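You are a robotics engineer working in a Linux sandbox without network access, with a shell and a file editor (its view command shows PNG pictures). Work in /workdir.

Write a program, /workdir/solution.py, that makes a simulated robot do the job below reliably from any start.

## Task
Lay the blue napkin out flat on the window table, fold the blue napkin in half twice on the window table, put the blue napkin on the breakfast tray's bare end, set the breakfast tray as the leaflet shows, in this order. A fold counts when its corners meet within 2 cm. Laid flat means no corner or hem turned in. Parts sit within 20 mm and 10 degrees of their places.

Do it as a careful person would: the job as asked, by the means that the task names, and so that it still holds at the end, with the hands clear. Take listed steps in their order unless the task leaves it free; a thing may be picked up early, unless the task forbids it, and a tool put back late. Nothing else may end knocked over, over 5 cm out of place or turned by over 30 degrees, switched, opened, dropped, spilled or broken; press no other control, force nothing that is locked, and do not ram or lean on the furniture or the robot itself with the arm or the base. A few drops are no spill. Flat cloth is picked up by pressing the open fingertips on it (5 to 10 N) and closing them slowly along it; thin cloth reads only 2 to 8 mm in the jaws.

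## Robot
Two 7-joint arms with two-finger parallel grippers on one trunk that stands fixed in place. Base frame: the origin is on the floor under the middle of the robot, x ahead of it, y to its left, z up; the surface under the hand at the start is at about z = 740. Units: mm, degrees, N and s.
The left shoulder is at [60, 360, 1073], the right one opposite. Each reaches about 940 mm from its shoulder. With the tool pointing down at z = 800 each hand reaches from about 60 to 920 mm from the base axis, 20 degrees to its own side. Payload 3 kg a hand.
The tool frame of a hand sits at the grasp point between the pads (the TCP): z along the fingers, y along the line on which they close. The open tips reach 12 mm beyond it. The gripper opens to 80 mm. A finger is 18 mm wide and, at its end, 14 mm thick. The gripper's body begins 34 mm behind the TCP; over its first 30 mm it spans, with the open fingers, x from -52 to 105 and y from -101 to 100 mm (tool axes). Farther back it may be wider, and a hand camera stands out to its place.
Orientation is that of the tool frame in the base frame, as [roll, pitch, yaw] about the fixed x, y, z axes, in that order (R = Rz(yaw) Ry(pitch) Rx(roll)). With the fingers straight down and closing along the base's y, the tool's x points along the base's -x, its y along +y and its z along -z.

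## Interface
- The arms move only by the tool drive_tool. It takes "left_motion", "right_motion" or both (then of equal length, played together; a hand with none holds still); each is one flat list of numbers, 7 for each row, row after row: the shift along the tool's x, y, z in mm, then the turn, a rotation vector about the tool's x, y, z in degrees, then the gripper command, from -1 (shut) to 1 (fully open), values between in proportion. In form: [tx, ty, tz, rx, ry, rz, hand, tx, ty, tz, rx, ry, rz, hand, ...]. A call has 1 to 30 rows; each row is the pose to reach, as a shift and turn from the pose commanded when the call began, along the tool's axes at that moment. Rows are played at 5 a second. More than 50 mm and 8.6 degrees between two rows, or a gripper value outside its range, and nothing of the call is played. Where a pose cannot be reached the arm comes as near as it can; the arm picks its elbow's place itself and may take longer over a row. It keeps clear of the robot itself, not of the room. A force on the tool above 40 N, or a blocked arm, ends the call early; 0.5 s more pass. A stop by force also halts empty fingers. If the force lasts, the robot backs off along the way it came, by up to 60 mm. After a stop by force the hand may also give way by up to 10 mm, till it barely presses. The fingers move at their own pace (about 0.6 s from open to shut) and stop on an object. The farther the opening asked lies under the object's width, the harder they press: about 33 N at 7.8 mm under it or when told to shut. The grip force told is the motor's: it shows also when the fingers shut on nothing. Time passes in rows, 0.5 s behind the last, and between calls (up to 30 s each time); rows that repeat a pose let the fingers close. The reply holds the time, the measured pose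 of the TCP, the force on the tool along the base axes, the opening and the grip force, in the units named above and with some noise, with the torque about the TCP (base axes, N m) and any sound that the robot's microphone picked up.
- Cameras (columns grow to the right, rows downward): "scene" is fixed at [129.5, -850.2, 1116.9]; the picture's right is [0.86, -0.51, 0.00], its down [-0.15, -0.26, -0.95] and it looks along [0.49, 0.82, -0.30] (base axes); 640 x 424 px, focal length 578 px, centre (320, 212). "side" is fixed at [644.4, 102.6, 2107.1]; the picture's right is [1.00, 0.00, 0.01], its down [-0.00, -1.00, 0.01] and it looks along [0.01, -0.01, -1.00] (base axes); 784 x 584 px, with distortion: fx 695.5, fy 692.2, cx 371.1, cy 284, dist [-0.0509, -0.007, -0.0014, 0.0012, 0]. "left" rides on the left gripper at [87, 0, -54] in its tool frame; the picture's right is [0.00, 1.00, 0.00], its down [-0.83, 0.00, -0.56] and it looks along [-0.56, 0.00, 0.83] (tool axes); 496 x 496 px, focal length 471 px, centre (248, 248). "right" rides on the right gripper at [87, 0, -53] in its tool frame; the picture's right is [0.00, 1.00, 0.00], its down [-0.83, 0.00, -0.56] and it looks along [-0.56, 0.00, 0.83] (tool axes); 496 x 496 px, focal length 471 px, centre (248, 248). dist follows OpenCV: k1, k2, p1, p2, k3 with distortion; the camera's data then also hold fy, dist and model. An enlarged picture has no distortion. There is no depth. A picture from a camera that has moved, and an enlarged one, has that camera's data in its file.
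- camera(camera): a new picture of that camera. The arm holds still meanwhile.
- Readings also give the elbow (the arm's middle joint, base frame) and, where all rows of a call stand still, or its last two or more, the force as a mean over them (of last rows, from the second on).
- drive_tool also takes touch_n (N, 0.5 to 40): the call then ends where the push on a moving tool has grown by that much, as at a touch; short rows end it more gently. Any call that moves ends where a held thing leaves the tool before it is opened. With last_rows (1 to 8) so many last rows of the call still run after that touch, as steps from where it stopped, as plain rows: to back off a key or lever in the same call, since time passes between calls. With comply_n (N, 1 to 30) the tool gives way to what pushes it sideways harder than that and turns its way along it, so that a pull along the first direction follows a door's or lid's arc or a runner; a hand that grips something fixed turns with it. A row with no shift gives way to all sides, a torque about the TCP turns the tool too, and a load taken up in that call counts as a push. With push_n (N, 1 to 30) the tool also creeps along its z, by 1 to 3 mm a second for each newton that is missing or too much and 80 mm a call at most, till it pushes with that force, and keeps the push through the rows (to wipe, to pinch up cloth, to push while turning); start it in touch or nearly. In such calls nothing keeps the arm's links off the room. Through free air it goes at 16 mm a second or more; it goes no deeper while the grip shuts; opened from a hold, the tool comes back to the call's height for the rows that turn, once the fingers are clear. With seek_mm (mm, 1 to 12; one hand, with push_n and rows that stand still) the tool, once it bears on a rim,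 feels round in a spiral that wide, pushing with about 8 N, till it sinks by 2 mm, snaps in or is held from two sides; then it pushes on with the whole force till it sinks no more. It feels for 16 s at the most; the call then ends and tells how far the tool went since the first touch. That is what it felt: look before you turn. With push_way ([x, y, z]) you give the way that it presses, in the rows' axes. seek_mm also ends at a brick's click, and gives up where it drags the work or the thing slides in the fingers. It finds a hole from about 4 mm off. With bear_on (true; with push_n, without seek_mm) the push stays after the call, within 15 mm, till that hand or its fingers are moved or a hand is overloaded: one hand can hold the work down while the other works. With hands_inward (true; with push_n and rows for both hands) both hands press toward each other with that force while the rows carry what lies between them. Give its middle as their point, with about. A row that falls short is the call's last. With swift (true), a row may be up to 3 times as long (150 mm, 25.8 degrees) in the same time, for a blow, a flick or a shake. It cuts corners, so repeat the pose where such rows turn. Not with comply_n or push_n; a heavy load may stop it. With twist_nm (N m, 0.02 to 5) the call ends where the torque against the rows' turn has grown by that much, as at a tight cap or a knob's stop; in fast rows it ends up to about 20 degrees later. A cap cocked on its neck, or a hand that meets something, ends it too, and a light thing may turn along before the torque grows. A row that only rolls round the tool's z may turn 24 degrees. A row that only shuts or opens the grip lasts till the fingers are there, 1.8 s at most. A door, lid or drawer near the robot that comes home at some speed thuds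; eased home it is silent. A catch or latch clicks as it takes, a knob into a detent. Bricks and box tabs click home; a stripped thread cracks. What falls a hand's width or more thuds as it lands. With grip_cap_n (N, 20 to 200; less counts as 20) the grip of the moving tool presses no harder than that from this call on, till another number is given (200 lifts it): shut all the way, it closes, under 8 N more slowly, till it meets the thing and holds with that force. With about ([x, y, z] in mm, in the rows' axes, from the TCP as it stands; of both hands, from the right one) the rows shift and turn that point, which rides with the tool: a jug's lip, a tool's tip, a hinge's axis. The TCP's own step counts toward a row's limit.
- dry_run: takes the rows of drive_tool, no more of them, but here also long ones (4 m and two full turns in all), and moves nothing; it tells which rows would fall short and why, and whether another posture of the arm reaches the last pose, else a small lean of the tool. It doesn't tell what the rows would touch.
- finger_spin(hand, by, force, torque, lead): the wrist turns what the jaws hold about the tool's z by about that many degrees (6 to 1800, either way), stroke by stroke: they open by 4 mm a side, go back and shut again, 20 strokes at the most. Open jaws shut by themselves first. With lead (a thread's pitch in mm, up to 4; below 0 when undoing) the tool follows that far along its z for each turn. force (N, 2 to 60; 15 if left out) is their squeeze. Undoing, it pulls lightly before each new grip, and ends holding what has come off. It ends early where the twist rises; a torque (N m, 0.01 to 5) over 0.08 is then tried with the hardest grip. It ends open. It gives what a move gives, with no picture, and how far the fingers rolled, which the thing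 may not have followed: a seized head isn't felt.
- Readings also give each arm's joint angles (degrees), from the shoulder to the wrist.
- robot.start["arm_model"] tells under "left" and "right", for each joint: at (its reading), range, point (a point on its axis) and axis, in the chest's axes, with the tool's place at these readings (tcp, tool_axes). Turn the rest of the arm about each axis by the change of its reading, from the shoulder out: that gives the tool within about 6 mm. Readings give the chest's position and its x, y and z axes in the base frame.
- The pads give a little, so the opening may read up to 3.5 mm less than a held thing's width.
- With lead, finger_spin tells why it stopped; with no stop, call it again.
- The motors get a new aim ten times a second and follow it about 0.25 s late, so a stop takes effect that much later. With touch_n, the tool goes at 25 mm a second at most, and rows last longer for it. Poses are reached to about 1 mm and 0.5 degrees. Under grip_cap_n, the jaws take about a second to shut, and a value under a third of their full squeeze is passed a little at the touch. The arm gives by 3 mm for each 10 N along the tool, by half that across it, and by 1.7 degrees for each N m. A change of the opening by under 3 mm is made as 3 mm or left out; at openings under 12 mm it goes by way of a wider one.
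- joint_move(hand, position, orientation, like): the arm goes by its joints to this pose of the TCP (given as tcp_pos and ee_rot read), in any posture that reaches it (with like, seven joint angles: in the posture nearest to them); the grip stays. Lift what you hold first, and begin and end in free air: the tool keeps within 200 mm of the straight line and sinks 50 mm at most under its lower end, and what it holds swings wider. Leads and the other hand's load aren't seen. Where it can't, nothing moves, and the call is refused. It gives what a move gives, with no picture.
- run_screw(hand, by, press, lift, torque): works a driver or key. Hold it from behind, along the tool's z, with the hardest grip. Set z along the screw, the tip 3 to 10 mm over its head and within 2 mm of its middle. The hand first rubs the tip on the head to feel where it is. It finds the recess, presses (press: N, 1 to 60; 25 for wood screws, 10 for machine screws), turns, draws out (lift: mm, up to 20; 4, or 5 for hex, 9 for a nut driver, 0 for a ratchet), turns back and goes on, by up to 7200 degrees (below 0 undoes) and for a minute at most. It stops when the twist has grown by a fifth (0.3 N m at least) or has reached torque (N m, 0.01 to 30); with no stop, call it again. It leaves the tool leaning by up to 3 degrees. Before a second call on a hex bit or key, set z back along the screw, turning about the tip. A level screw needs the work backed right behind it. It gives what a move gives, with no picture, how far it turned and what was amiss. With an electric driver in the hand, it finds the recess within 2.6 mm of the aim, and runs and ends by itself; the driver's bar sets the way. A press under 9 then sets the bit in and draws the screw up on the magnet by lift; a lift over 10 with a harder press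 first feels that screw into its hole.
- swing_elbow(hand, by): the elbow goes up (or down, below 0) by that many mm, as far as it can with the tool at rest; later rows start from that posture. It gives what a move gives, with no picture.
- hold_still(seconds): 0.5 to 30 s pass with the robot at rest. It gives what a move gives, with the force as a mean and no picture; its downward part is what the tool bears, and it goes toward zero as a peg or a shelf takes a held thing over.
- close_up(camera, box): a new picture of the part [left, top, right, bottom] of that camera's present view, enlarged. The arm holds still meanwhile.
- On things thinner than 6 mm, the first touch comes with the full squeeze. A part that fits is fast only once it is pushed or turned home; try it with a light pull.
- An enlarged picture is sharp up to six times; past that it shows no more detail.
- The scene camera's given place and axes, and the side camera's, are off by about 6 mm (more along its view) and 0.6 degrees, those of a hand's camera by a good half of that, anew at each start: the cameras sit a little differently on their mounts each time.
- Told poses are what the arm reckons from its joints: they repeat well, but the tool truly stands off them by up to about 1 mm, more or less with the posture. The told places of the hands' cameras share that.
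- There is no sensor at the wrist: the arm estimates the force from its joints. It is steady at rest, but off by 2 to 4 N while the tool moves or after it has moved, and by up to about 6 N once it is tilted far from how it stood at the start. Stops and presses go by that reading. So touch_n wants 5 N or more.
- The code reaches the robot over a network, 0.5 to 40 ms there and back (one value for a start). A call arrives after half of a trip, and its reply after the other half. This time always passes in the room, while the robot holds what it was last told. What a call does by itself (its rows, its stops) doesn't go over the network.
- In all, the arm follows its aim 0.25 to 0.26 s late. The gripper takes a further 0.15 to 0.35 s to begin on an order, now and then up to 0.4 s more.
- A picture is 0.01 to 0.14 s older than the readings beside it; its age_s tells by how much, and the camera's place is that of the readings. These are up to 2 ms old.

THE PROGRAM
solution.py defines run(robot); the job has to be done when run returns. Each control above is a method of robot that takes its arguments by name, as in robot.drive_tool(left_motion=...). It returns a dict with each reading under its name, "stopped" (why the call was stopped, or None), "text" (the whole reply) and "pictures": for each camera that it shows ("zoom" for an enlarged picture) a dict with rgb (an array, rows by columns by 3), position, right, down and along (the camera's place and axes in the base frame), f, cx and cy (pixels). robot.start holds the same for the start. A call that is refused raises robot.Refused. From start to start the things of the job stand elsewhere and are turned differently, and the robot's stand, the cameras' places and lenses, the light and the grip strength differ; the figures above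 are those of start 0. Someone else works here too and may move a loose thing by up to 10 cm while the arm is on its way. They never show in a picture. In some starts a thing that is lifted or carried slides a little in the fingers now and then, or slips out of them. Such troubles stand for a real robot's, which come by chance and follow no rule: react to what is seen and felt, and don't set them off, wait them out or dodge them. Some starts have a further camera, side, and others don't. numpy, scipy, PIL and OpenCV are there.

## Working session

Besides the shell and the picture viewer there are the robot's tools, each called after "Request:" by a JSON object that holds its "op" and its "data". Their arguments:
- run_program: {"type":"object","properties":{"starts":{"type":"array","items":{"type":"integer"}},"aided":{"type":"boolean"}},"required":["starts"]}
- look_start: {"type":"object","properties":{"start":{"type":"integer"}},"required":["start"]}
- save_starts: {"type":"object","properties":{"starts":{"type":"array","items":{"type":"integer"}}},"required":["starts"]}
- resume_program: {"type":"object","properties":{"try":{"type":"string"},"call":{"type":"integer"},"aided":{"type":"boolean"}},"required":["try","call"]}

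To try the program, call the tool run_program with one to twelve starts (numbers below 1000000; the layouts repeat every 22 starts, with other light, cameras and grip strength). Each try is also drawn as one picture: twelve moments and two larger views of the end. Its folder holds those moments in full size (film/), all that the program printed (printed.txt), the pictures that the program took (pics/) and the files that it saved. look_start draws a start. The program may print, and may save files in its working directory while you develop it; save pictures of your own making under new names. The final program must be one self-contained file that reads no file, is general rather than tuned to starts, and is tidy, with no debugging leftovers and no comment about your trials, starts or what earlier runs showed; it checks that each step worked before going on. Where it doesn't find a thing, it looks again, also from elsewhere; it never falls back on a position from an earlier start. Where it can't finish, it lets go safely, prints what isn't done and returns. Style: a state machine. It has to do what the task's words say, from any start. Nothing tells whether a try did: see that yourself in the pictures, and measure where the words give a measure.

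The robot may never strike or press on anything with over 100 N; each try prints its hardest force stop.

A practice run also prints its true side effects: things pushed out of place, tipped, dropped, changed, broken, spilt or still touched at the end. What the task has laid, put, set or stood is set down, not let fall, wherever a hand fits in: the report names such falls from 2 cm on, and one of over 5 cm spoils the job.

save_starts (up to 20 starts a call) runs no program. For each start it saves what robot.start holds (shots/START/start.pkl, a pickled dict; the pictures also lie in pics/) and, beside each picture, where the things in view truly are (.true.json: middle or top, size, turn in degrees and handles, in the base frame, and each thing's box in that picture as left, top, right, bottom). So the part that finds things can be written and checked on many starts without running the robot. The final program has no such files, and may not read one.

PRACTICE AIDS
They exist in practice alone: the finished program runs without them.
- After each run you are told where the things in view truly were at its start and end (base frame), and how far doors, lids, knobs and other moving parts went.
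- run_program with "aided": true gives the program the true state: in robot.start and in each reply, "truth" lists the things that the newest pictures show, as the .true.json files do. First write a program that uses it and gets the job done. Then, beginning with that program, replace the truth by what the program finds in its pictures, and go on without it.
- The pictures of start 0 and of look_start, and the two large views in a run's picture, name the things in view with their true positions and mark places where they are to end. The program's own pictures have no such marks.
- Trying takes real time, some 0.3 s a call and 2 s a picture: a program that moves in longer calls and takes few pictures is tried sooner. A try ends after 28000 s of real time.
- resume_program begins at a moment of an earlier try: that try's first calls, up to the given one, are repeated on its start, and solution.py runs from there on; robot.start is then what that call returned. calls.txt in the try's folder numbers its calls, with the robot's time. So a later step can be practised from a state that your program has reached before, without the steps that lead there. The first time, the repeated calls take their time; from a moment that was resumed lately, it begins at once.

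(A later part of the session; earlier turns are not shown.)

```bash
cd /workdir; ls; wc -l src/*.py; cat src/f_drape.py
```

```text
dev
old
pics
runs
shots
solution.py
src
start0
view
   231 src/a_base.py
   204 src/b_arms.py
   129 src/c_cloth.py
   200 src/d_parts.py
   432 src/e_table.py
   496 src/f_drape.py
   306 src/h_job.py
  1998 total


# ---------------------------------------------------------------- handling the napkin

class Pair:
    """Both hands as they hold the napkin, to be moved as one."""

    def __init__(self, arms, slack):
        self.poses = {hand: arms.pose(hand) for hand in HANDS}
        left, right = (self.poses[hand].p for hand in HANDS)
        self.middle, self.span = (left + right) / 2, norm(left - right) - slack
        self.angle = 90 + wrap(azimuth(left - right) - 90)

    def station(self, middle, angle=90.0, lean=0.0):
        """Their poses about a new middle, with the line between them turned to `angle`."""
        spread = heading(angle) * min(16.0, max(0.0, 270 - self.span) / 4)
        return {hand: Pose(middle + at(heading(angle) * SIDE[hand] * self.span / 2, 0), pose.yaw + angle - self.angle,
                           vec(lean, 0) - SIDE[hand] * spread) for hand, pose in self.poses.items()}

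    def swing(self, height, middle, angle=90.0, lean=0.0):
        """The stations that rise to `height` over the table and then lead to that middle and angle."""
        start = at(self.middle, TABLE + height)
        return [self.station(start + (middle - start) * t, self.angle + (angle - self.angle) * t, lean * t)
                for t in np.linspace(0, 1, 7)]


class Clamp:
    """One hand or both as they hold the napkin's near hem by its faces, the cameras outward. The
    fingers point well to the outside of the forearm, so that the wrist turns over the same way each time."""

    OVERHANG = 27.0

    def __init__(self, place, hands, width):
        self.half = (width / 2 - 15) * (len(hands) - 1)
        play = 0.35 * max(0.0, CLOTH - width)
        self.origin = vec(place.edge, place.lane - np.clip(place.lane, -play, play), TABLE)
        forearms = {hand: place.arms.bearing(hand, self.point(-220, SIDE[hand] * self.half)) for hand in hands}
        self.inward = {hand: np.clip(-SIDE[hand] * forearms[hand] - 28, -17, 6 * (0 < self.half < 100)) for hand in hands}

    def point(self, x, y):
        return self.origin[:2] + (x, y)

    def station(self, x, z, tilt, outward=0.0):
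        """Their poses `x` from the table's edge and `z` over its top, the fingers tilted ahead by `tilt`."""
        poses = {}
        for hand, inward in self.inward.items():
            upright = Pose((0, 0, 0), -90 * SIDE[hand], (0, SIDE[hand] * (outward - inward)))
            p = self.origin + (x - abs(inward) / 8, SIDE[hand] * self.half, z)
            poses[hand] = Pose.from_axes(p, Pose.swing((tilt, 0)) @ upright.axes, upright.yaw)
        return poses


class Draper:
    """Pinches, lays out, folds and carries the napkin."""

    PRESS = 8.0
    JAWS, INSET = 48.0, 11.0
    PINCHES = ((JAWS, 0, PRESS), (34, 0, 10), (44, 30, 10), (44, -30, 10))

    def __init__(self, workplace):
        self.place, self.arms = workplace, workplace.arms
        self.misses = []

    def point(self, x, y, z):
        """A point given from the table's front edge, the middle of its free part and its top."""
        return vec(self.place.edge + x, self.place.lane + y, TABLE + z)

    def look(self, hand):
        """A picture with the crockery left out."""
        view = self.arms.look(hand)
        for thing in self.place.others():
            view.hide(thing.place + (1.25 if thing.shape is BOWL else 1.1) * (thing.points() - thing.place))
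        return view

    def outline(self, hand, z=TABLE + 1):
        place, view = self.place, self.look(hand)
        outline = Outline(view, (place.edge - 3, place.middle - 270), (place.far + 30, place.tray.high[1] + 20), z)
        keep(outline, view) #D
        return outline

    def overview(self):
        """The napkin's outline, seen from over the free part of the table or else from over the tray."""
        self.place.withdraw(*HANDS, left=Pose(self.point(15, 10, 380)))
        try:
            outline = self.outline("left")
            if not self.place.tray.covers(outline.points.mean(0)):
                return outline
        except Setback:
            pass
        return self.tray_view()

    def tray_view(self):
        self.place.withdraw(*HANDS)
        return self.outline("left", Tray.FLOOR + 3)

    def watch(self):
        """The right hand's view of what trails from the left hand."""
        self.place.withdraw("right", right=Pose(self.point(15, -30, 360)))
        return self.outline("right")

    def stances(self, hand, point, closing, opening, turn=0.0):
        """The poses, best first and with their costs, in which level fingertips close along `closing`
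        at the point, and from which the hand can still turn by `turn` degrees."""
        arms, place, found = self.arms, self.place, []
        bearing = arms.bearing(hand, point)
        for yaw, slant in itertools.product(azimuth(closing) + np.arange(-450, 451, 180), np.arange(-40, 41, 4)):
            pose = Pose(at(point, place.floor(point) + 15), yaw, heading(yaw) * slant)
            pressed = pose.moved(6 * pose.axes[:, 2])
            if arms.reachable(hand, pressed) and all(arms.can_roll(hand, Pose(pose.p, yaw + turn + play)) for play in (-15, 15)):
                room = place.clearance(pose, np.linspace(0, opening, 3), place.others())
                if room > 4:
                    roll = abs(yaw + turn / 2 - bearing + 45 * SIDE[hand])
                    found.append((max(0, 14 - room) ** 2 / 14 + 0.005 * slant ** 2 + 0.01 * roll, pose))
        return sorted(found, key=lambda choice: choice[0])

    def best_pair(self, lefts, rights):
        """The cheapest of the stances of both hands that keep clear of each other, or None."""
        for (_, left), (_, right) in sorted(itertools.product(lefts, rights), key=lambda pair: pair[0][0] + pair[1][0]):
            if self.arms.apart(left, right):
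                return {"left": left, "right": right}
        return None

    def touch_down(self, poses, opening, force):
        arms = self.arms
        self.place.approach({hand: pose.raised(50) for hand, pose in poses.items()}, opening)
        arms.move({hand: [pose] for hand, pose in poses.items()}, speed=150)
        if any(norm(arms.pose(hand).p - pose.p) > 9 for hand, pose in poses.items()):
            raise Setback("a hand has not come down on the napkin")
        for rows in (4, 3):
            arms.grip(list(poses), [opening] * rows, push_n=force)
            if min(arms.force(hand)[2] for hand in poses) > force - 2:
                break

    def pinch(self, poses, opening, toward=None, force=PRESS):
        """Presses the open fingertips on the cloth and shuts them; with `toward`, the finger on that
        side stays where it is. Tells whether all the hands hold cloth."""
        arms = self.arms
        self.touch_down(poses, opening, force)
        widths = np.linspace(opening, 0, 5)[1:]
        shifts = {hand: at(toward[hand], 0) if toward else np.zeros(3) for hand in poses}
        rows = {hand: [arms.pose(hand).moved(shifts[hand] * (opening - width) / 2) for width in widths] for hand in poses}
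        arms.play(rows, {hand: list(widths) for hand in poses}, push_n=force)
        arms.move({hand: [arms.pose(hand).raised(25)] for hand in poses}, speed=120, ease=0)
        log('pinched', opening, hands(), cloth()) #D
        return self.holds(*poses)

    def holds(self, *hands):
        return all(self.arms.opening[hand] == 0 and self.arms.width(hand) > 0.6 for hand in hands)

    def carry(self, stations, speed=200.0, ease=1, dwell=0):
        """Takes the napkin through the stations, each a pose for every hand that holds it."""
        arms, hands = self.arms, list(stations[0])
        rows = arms.rows_along({hand: [station[hand] for station in stations] for hand in hands}, speed, ease)
        rows = {hand: poses + poses[-1:] * dwell for hand, poses in rows.items()}
        for _ in range(3):
            stop = arms.play(rows, {hand: [0] * len(rows[hand]) for hand in hands})
            if not self.holds(*hands):
                raise Setback("the napkin has slipped out")
            if not stop:
                return
            reached = np.argmin([norm(pose.p - arms.pose(hands[0]).p) for pose in rows[hands[0]]])
            rows = {hand: poses[reached:] for hand, poses in rows.items()}
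        raise Setback(f"the napkin has not come along: {stop}")

    def let_go(self, *hands, opening=40):
        self.arms.grip(hands, [opening / 2, opening])
        self.arms.move({hand: [self.arms.pose(hand).raised(60)] for hand in hands})

    def put_down(self):
        """Lays down whatever the hands still hold, on the free part of the table."""
        arms, holder = self.arms, next((hand for hand in HANDS if self.holds(hand)), None)
        if holder is None:
            return
        here = arms.pose(holder)
        if here.p[2] < TABLE + 60 and here.p[0] > self.place.edge + 20:
            self.let_go(*HANDS)
            return
        arms.grip([OTHER[holder]], [40])
        self.place.withdraw(OTHER[holder])
        route = [Pose(self.point(320, 85 * SIDE[holder], 45), -30 * SIDE[holder])]
        if here.p[0] < self.place.edge + 200:
            route = [here.placed(at(here.p, TABLE + 420)), Pose(self.point(40, 0, 400), route[0].yaw)] + route
        arms.move({holder: route})
        self.let_go(holder)

    def pinch_point(self, spot, opening=JAWS):
        return spot.point + spot.inward * (self.INSET + opening / 2)

    def pinch_rim(self, hand, spots, turn=0.0):
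        """Pinches the rim at the first of the spots that the hand can get at, in a way that has not
        missed there before; gives that spot, or None after a miss."""
        other = self.arms.pose(OTHER[hand])
        for spot, (way, (opening, skew, force)) in itertools.product(spots, enumerate(self.PINCHES)):
            if any(way == missed_way and norm(spot.point - missed) < 25 for missed_way, missed in self.misses):
                continue
            skewed = Spot(spot.point + spot.inward * abs(skew) / 6, heading(azimuth(spot.inward) + skew))
            for _, pose in self.stances(hand, self.pinch_point(skewed, opening), skewed.inward, opening, turn):
                if self.arms.apart(pose, other):
                    held = self.pinch({hand: pose}, opening, {hand: skewed.inward}, force)
                    self.misses = [] if held else self.misses + [(way, spot.point)]
                    return spot if held else None
        self.misses = []
        raise Setback("no place on the napkin's rim can be pinched")

    def draw_out(self, twist):
        """Hangs the napkin from the left hand and draws it over the table's edge, so that a corner trails."""
        self.place.withdraw("right")
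        here = self.arms.pose("left")
        route = [here.raised(100), Pose(self.point(95, 0, 470), (here.yaw + twist - 90) / 2, (15, -10)),
                 Pose(self.point(-75, -20, 455), twist - 90), Pose(self.point(-75, -20, 290), twist - 90),
                 Pose(self.point(135, 0, 270), twist - 70), Pose(self.point(326, 215, 135), -40, (10, -25))]
        self.carry([{"left": pose} for pose in route[:2]], ease=2)
        self.carry([{"left": pose} for pose in route[2:]])

    def trailing_tip(self, outline):
        """The point of the outline farthest from the left hand, and its distance."""
        held = self.arms.pose("left").p
        offsets = outline.points - held[:2]
        tip = outline.points[np.argmax(np.hypot(*offsets.T) * (offsets @ vec(0.6, 0.8) < 0))]
        return tip, norm(at(tip, TABLE) - held)

    def side_spots(self, outline, tip):
        """Spots on the hems that run from the trailing corner, those farthest up first."""
        held = self.arms.pose("left").p[:2]
        right_side, choices = -across(unit(held - tip)), []
        for hem in outline.hems():
            start, end = sorted((hem.left, hem.right), key=lambda point: norm(point - tip))
            along = unit(end - start)
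            if norm(start - tip) < 35:
                choices += [(reach + 40 * (along @ right_side > 0), Spot(start + along * reach + hem.inward * 10, -along))
                            for reach in np.arange(hem.length - 5, 85, -30)]
        rim = outline.rim[outline.sure]
        for point in rim[np.abs(np.hypot(*(rim - tip).T) - 75) < 0.7]:
            aside, inward = (point - tip) @ right_side, outline.spot(point, 18).inward
            back = across(inward) * np.sign(across(inward) @ (tip - point))
            choices.append((abs(aside) + 15 * (aside > 0), Spot(point + inward * 11 - back * 33, back)))
        return [spot for _, spot in sorted(choices, key=lambda choice: -choice[0]) if spot.point[0] > self.place.edge + 20]

    def open_up(self):
        """Draws the napkin over the table's edge with both hands and lets go with the right, so that
        a neighbour of the corner in the left hand trails."""
        arms, pair = self.arms, Pair(self.arms, slack=8)
        self.carry(pair.swing(130, self.point(60, 0, 310)), ease=2, dwell=1)
        end = pair.station(self.point(296, 0, 75), lean=15)
        self.carry([pair.station(self.point(x, 0, z)) for x, z in ((-45, 300), (-45, 80), (110, 75))] + [end], 180)
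        log('opened', hands(), cloth()) #D
        arms.grip(["right"], [20, 40])
        left = Pose(end["left"].p + vec(5, 20, 35), end["left"].yaw, (10, -28))
        arms.move({"right": [arms.pose("right").raised(70)], "left": [left]})

    def neighbour_spots(self, outline):
        """The tips that may be corners next to the one in the left hand, the likeliest first."""
        held = self.arms.pose("left").p
        tips = [(abs(norm(at(tip.point, TABLE) - held) - 285), tip) for tip in outline.tips()
                if tip.point[0] < held[0] - 110 and outline.wedge(tip.point)[0] < 130]
        log('neighbours', [(I(t.point), round(norm(at(t.point, TABLE) - held))) for _, t in tips]) #D
        return [tip for miss, tip in sorted(tips, key=lambda choice: choice[0]) if miss < 60]

    def take_hem(self, outline, hem):
        """Pinches both ends of the near or the far hem, at a corner along its diagonal if that can be
        done; tells whether the hands can get at them."""
        along, choices, inward = unit(hem.left - hem.right), {hand: [] for hand in HANDS}, {}
        shares = (1.0, 0.5, 0.0) if hem.length > 280 else (0.4, 0.0)
        for (hand, end), share in itertools.product(zip(HANDS, (hem.left, hem.right)), shares):
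            slant = share * np.clip((180 - outline.wedge(end)[0]) / 90, 0, 1)
            spot = Spot(end - along * SIDE[hand] * 13 * (1 - slant), unit(hem.inward - along * SIDE[hand] * slant))
            for cost, pose in self.stances(hand, self.pinch_point(spot), spot.inward, self.JAWS, wrap(90 - azimuth(along))):
                choices[hand].append((cost + 4 * (1 - share), pose))
                inward[pose] = spot.inward
        poses = self.best_pair(*choices.values())
        if poses and not self.pinch(poses, self.JAWS, {hand: inward[pose] for hand, pose in poses.items()}):
            raise Setback("the pinch has missed the napkin")
        return bool(poses)

    def hang(self, middle, lean):
        """Lifts the napkin with both hands and draws them apart till the hem between them is all but taut."""
        arms, pair, pulls = self.arms, Pair(self.arms, slack=14), []
        self.carry(pair.swing(130, middle, lean=lean), ease=2)
        while pair.span < CLOTH - 30 and not (len(pulls) > 1 and pulls[-1] - min(pulls) > 2.5):
            pair.span += 10
            self.carry([pair.station(middle, lean=lean)], ease=0, dwell=2)
            pulls.append((arms.force("right")[1] - arms.force("left")[1]) / 2)
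        pair.span -= 8
        log('taut', round(pair.span), np.round(pulls, 1), hands(), cloth()) #D
        return pair

    def lay_away(self):
        """Draws the napkin by its far hem over the table's edge and lays it down."""
        pair = self.hang(self.point(110, 0, 345), 0)
        self.carry([pair.station(self.point(x, 0, z)) for x, z in ((-55, 335), (-55, 170), (125, 100), (303, 28))], speed=170)
        log('laid away', hands(), cloth()) #D
        self.let_go(*HANDS)

    def lay_toward(self):
        """Lays the napkin from the far side, and leaves the held hem hanging over the table's edge."""
        pair = self.hang(self.point(200, 0, 345), 15)
        self.carry([pair.station(self.point(x, 0, z), lean=lean) for x, z, lean in
                    ((346, 330, 38), (341, 295, 38), (91, 55, 10), (-19, 28, 0))], speed=150)
        log('laid toward', hands(), cloth()) #D
        self.let_go(*HANDS)

    def slide(self, hem):
        """Presses on the napkin near its far hem and draws it from the table's edge to the middle."""
        arms, place, choices, ways = self.arms, self.place, {hand: [] for hand in HANDS}, {}
        along, middle = unit(hem.left - hem.right), (hem.left + hem.right) / 2
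        for hand, depth, angle in itertools.product(HANDS, (50, 80, 110), range(0, 180, 20)):
            aside = SIDE[hand] * min(hem.length / 2 - 12, 120)
            goal = self.point(CLOTH + 17 - depth, aside, 0)
            way = at(goal[:2] - middle - along * aside - hem.inward * depth, 0)
            for cost, pose in self.stances(hand, goal, heading(angle), 0)[:3]:
                if all(place.clearance(pose.moved(-way * t), [0], place.others()) > 5 for t in (0.3, 0.6, 1)):
                    choices[hand].append((cost + depth / 15, pose))
                    ways[pose] = way
        ends = self.best_pair(*choices.values())
        if ends is None:
            raise Setback("the hands cannot get at the napkin's far hem")
        log('slide', [I([*(p.p - ways[p]), p.yaw, *p.lean]) for p in ends.values()]) #D
        self.touch_down({hand: end.moved(-ways[end]) for hand, end in ends.items()}, 0, 10)
        count = int(max(norm(ways[end]) for end in ends.values()) / 14) + 1
        rows = {hand: [arms.pose(hand).moved(ways[end] * (i + 1) / count) for i in range(count)] for hand, end in ends.items()}
        arms.play(rows, dict.fromkeys(HANDS, [0] * count), push_n=10)
        log('slid', hands(), cloth()) #D
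        arms.move({hand: [arms.pose(hand).raised(50)] for hand in HANDS})

    def smooth(self, sheet, index):
        """One hand holds the near hem down while the other strokes along it, out over a corner that is turned over."""
        arms, corner = self.arms, sheet.corners[index]
        hand = "left" if corner[1] > sheet.centre[1] else "right"
        anchor, outward = OTHER[hand], across(sheet.along) * SIDE[hand]
        end, length = corner + sheet.along * 20 - outward * 4, 1.5 * sheet.cuts[index] + 35
        way = at(outward * length, 0)
        stances = {hand: [(cost, pose.moved(-way)) for cost, pose in self.stances(hand, end, sheet.along, 0)],
                   anchor: self.stances(anchor, end - outward * (CLOTH - 20), sheet.along, 0)}
        poses = self.best_pair(stances["left"], stances["right"])
        if poses is None:
            raise Setback("the hands cannot get at the napkin's corner")
        self.touch_down(poses, 0, 4)
        arms.grip([anchor], [0] * 5, push_n=16, bear_on=True)
        here = arms.pose(hand)
        arms.play({hand: [here.moved(way * t) for t in np.linspace(0, 1, 13)[1:]]}, {hand: [0] * 12}, push_n=4)
        log('stroked', hands(), cloth()) #D
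        for lifted in (hand, anchor):
            arms.move({lifted: [arms.pose(lifted).raised(50)]})

    def shove(self, sheet, spots, goal, angle):
        """Presses fingertips on the napkin, at `spots` given in its own axes from its middle, then slides
        the middle to `goal` and turns it by `angle`. A single hand does so with open jaws."""
        arms, place, opening, ease = self.arms, self.place, 80 * (len(spots) == 1), 1 + abs(angle) / 90

        def course(hand, end, count):
            return [Pose(at(goal + (sheet.centre - goal) * (1 - t) ** ease + spin(angle * t)[:2, :2] @ (spots[hand] @ sheet.axes), end.p[2]),
                         end.yaw - angle * (1 - t), end.lean) for t in np.linspace(0, 1, count)]

        def feasible(hand, end):
            return all(arms.reachable(hand, pose.moved(6 * pose.axes[:, 2])) and place.clearance(pose, [opening], place.others()) > 4
                       for pose in course(hand, end, 4)[:-1])

        choices = []
        for hand, spot in spots.items():
            point = goal + spin(angle)[:2, :2] @ (spot @ sheet.axes)
            stances = [stance for way in range(0, 180, 90 if opening else 30)
                       for stance in self.stances(hand, point, heading(way), opening, -angle)[::1 if opening else 2]]
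            choices.append([(cost, course(hand, end, 4)) for cost, end in stances if feasible(hand, end)])
        for choice in sorted(itertools.product(*choices), key=lambda choice: sum(cost for cost, _ in choice)):
            courses = dict(zip(spots, (poses for _, poses in choice)))
            if opening or all(map(arms.apart, *courses.values())):
                break
        else:
            raise Setback("the hands cannot get at the napkin")
        log('shove', [I([*c[0].p, c[0].yaw, *c[0].lean]) for c in courses.values()]) #D
        self.touch_down({hand: poses[0] for hand, poses in courses.items()}, opening, self.PRESS)
        count = 2 + int(max(abs(angle) / 6.5, *(norm(poses[-1].p - poses[0].p) / 11 for poses in courses.values())))
        rows = {hand: [pose.moved(arms.pose(hand).p - poses[0].p) for pose in course(hand, poses[-1], count + 1)[1:]]
                for hand, poses in courses.items()}
        arms.play(rows, dict.fromkeys(spots, [opening] * count), push_n=self.PRESS)
        log('shoved', hands(), cloth()) #D
        arms.move({hand: [arms.pose(hand).raised(50)] for hand in spots})

    def pat(self, hand, point, closings, opening):
        stances = [stance for closing in closings for stance in self.stances(hand, point, closing, opening)]
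        if stances:
            self.touch_down({hand: min(stances, key=lambda stance: stance[0])[1]}, opening, 20)
            self.arms.move({hand: [self.arms.pose(hand).raised(50)]})

    def crease(self, sheet, hands):
        """Presses the new fold flat along its length, and the corners that have been brought together."""
        half = sheet.size / 2
        for hand in hands:
            self.place.withdraw(OTHER[hand])
            for inset in (56, 100):
                self.pat(hand, sheet.centre + (half - (8, inset)) * (1, SIDE[hand]) @ sheet.axes, [across(sheet.along)], 74)
            self.pat(hand, sheet.centre + (half - (15, 18)) * (-1, SIDE[hand]) @ sheet.axes, [across(sheet.along), sheet.along], 0)
        log('creased', globals()['hands'](), cloth()) #D

    @staticmethod
    def grip_spots(sheet):
        """Where to press on the napkin, in its own axes, to slide it over the table's edge or back."""
        near = Clamp.OVERHANG + 27 - sheet.size[0] / 2
        if sheet.size[1] > 250:
            return {hand: vec(near, SIDE[hand] * 110) for hand in HANDS}
        return {"left": vec(85, 57), "right": vec(near, -57)} if sheet.size[0] > 250 else {"left": vec(near, 0)}

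    def pull_in(self, sheet):
        """Slides a folded napkin that hangs over the table's edge back onto the table."""
        self.shove(sheet, self.grip_spots(sheet), sheet.centre + (50, 0), -azimuth(sheet.along))

    def turn(self, sheet):
        """Turns the strip till its length points away from the robot."""
        spots = {"left": vec(-55, 90), "right": vec(55, -125)}
        self.shove(sheet, spots, self.point(185, 0, 0)[:2], -90 - azimuth(sheet.along))

    def turn_round(self, sheet):
        """Turns the folded napkin till its last fold, which is stiff enough to carry it by, faces the robot."""
        goal = vec(self.place.edge + 128, sheet.centre[1])
        self.shove(sheet, {"left": vec(0, 0)}, goal, 180 - azimuth(sheet.along))

    def clamp(self, sheet, hands):
        """Slides the near hem out over the table's edge, scoops it up with the lower fingers and takes it
        by its faces: at its ends with two hands, at its middle with one."""
        arms, clamp = self.arms, Clamp(self.place, hands, sheet.size[1])
        self.shove(sheet, self.grip_spots(sheet), clamp.point(sheet.size[0] / 2 - Clamp.OVERHANG, 0), -azimuth(sheet.along))

        def route(*stops):
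            return {hand: [clamp.station(*stop)[hand] for stop in stops] for hand in hands}

        self.place.approach({hand: Pose(self.point(40, 190 * SIDE[hand] * (len(hands) - 1), 250), -60 * SIDE[hand]) for hand in hands}, 44)
        for hand, pose in clamp.station(-20, 210, 80).items():
            entry = pose.moved(vec(0, SIDE[hand] * max(0, 135 - clamp.half) * (len(hands) - 1), 0))
            if not (arms.swing(hand, entry, level=True) or arms.swing(hand, entry.moved(vec(20, 30 * SIDE[hand], 40)), level=True)):
                raise Setback("a hand finds no way to the table's edge")
        arms.move(route((-55, 90, 85), (-55, -12, 85)), opening=dict.fromkeys(hands, 44))
        if arms.move(route((-17, -12, 85)), speed=100) or arms.move(
                route((-20, 0, 85), (-25, 12, 85), (-27, 23, 85), (-26, 27, 85), (-17, 24, 85)), speed=50, ease=0):
            raise Setback("a hand has met something at the table's edge")
        widths = np.array([44, 36, 27, 18, 9, 0, 0])
        arms.play(route(*((-17, 2 + width / 2, 85) for width in widths[:-1])), dict.fromkeys(hands, widths[1:]))
        log('clamped', globals()['hands'](), cloth()) #D
        if not self.holds(*hands) or max(map(arms.width, hands)) > 5.5:
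            self.unclamp(*hands)
            raise Setback("the jaws have not got the hem flat")
        return clamp

    def unclamp(self, *hands):
        """Lifts the upper fingers off the hem and draws the lower ones out from under it."""
        arms, poses = self.arms, {hand: self.arms.pose(hand) for hand in hands}
        upward = {hand: pose.axes[:, 1] * np.sign(pose.axes[2, 1]) for hand, pose in poses.items()}
        arms.play({hand: [poses[hand].moved(upward[hand] * rise) for rise in (0, 4, 8, 10)] for hand in hands},
                  dict.fromkeys(hands, [14, 20, 20, 20]))
        lean = poses[hands[0]].lean[0]
        back, rise = vec(-np.sign(lean), 0, 0), vec(0, 0, 1)
        shifts = (36 * back + 40 * np.cos(np.radians(abs(lean) + 20)) * rise, 50 * back + 80 * rise)
        arms.move({hand: [arms.pose(hand).moved(shift) for shift in shifts] for hand in hands}, speed=120)
        self.place.untwist(*hands)

    def see_corner(self, hand, expected):
        """Where the hems of the lying layer meet, near the robot on that hand's side."""
        view, outward = self.look(hand), vec(-1, SIDE[hand])
        middle = expected - 20 * outward
        outline = Outline(view, (self.place.edge - 1, middle[1] - 65), middle + 65, TABLE + 1)
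        keep(outline, view) #D
        tip = outline.points[np.argmax(outline.points @ outward)]
        rim, corner = (tip - outline.rim[outline.sure]) * outward, np.zeros(2)
        for axis in (0, 1, 0):
            hem = rim[(np.abs(rim[:, 1 - axis] - 28) < 22) & (np.abs(rim[:, axis]) < 0.3 * rim[:, 1 - axis] + 8)]
            if len(hem) > 20:
                corner[axis] = np.polyval(np.polyfit(hem[:, 1 - axis], hem[:, axis], 1), corner[1 - axis])
        log('corner', hand, I(tip - corner * outward), 'tip', I(tip), 'expected', I(expected)) #D
        return tip - corner * outward

    def fold(self, sheet):
        """Lifts the napkin by its near hem, draws it over the table's edge till half of it lies on the
        table, and brings the held corners back onto the lying ones."""
        clamp = self.clamp(sheet, HANDS)
        self.carry([clamp.station(*stop) for stop in ((-10, 40, 75), (20, 150, 50, 7), (30, 220, 28, 7), (40, 345, 0))], ease=2)
        self.carry([clamp.station(x, z, 0) for x, z in ((-55, 335), (-55, 170), (100, 130), (297, 97))], 170)
        log('dragged', hands(), cloth()) #D
        self.carry([clamp.station(205, 135, 0), clamp.station(105, 85, -18)], 110)
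        log('over', hands(), cloth()) #D
        corners = [self.see_corner(hand, clamp.point(23, SIDE[hand] * sheet.size[1] / 2)) - clamp.point(0, 0) for hand in HANDS]
        aside = vec(0, np.mean(corners, 0)[1], 0)
        self.carry([{hand: clamp.station(min(corner[0] + 7, 52), 22, 50)[hand].moved(aside) for hand, corner in zip(HANDS, corners)}], 90)
        log('back', hands(), cloth()) #D
        self.unclamp(*HANDS)

    def shift(self, sheet, goal):
        """Carries the folded napkin by its near hem to the tray and draws it over the table's edge and
        the tray's rim, so that all layers trail, till its middle is at `goal`."""
        clamp = self.clamp(sheet, ["left"])
        self.carry([clamp.station(*stop) for stop in ((-10, 35, 75), (20, 120, 50, 12), (15, 190, 22, 12), (-50, 195, 0))], 150)
        end, aside = goal - clamp.origin[:2]
        stations = [{"left": clamp.station(*stop)["left"].moved(vec(0, aside, 0))}
                    for stop in ((-55, 90, 0), (-10, 75, 0), (50, 70, -10), (130, 55, -18), (end + 60, 33, -22))]
        self.carry(stations[:1], 130, dwell=2)
        self.carry(stations[1:], 130)
        log('shift laid', hands(), cloth()) #D
        self.unclamp("left")
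```

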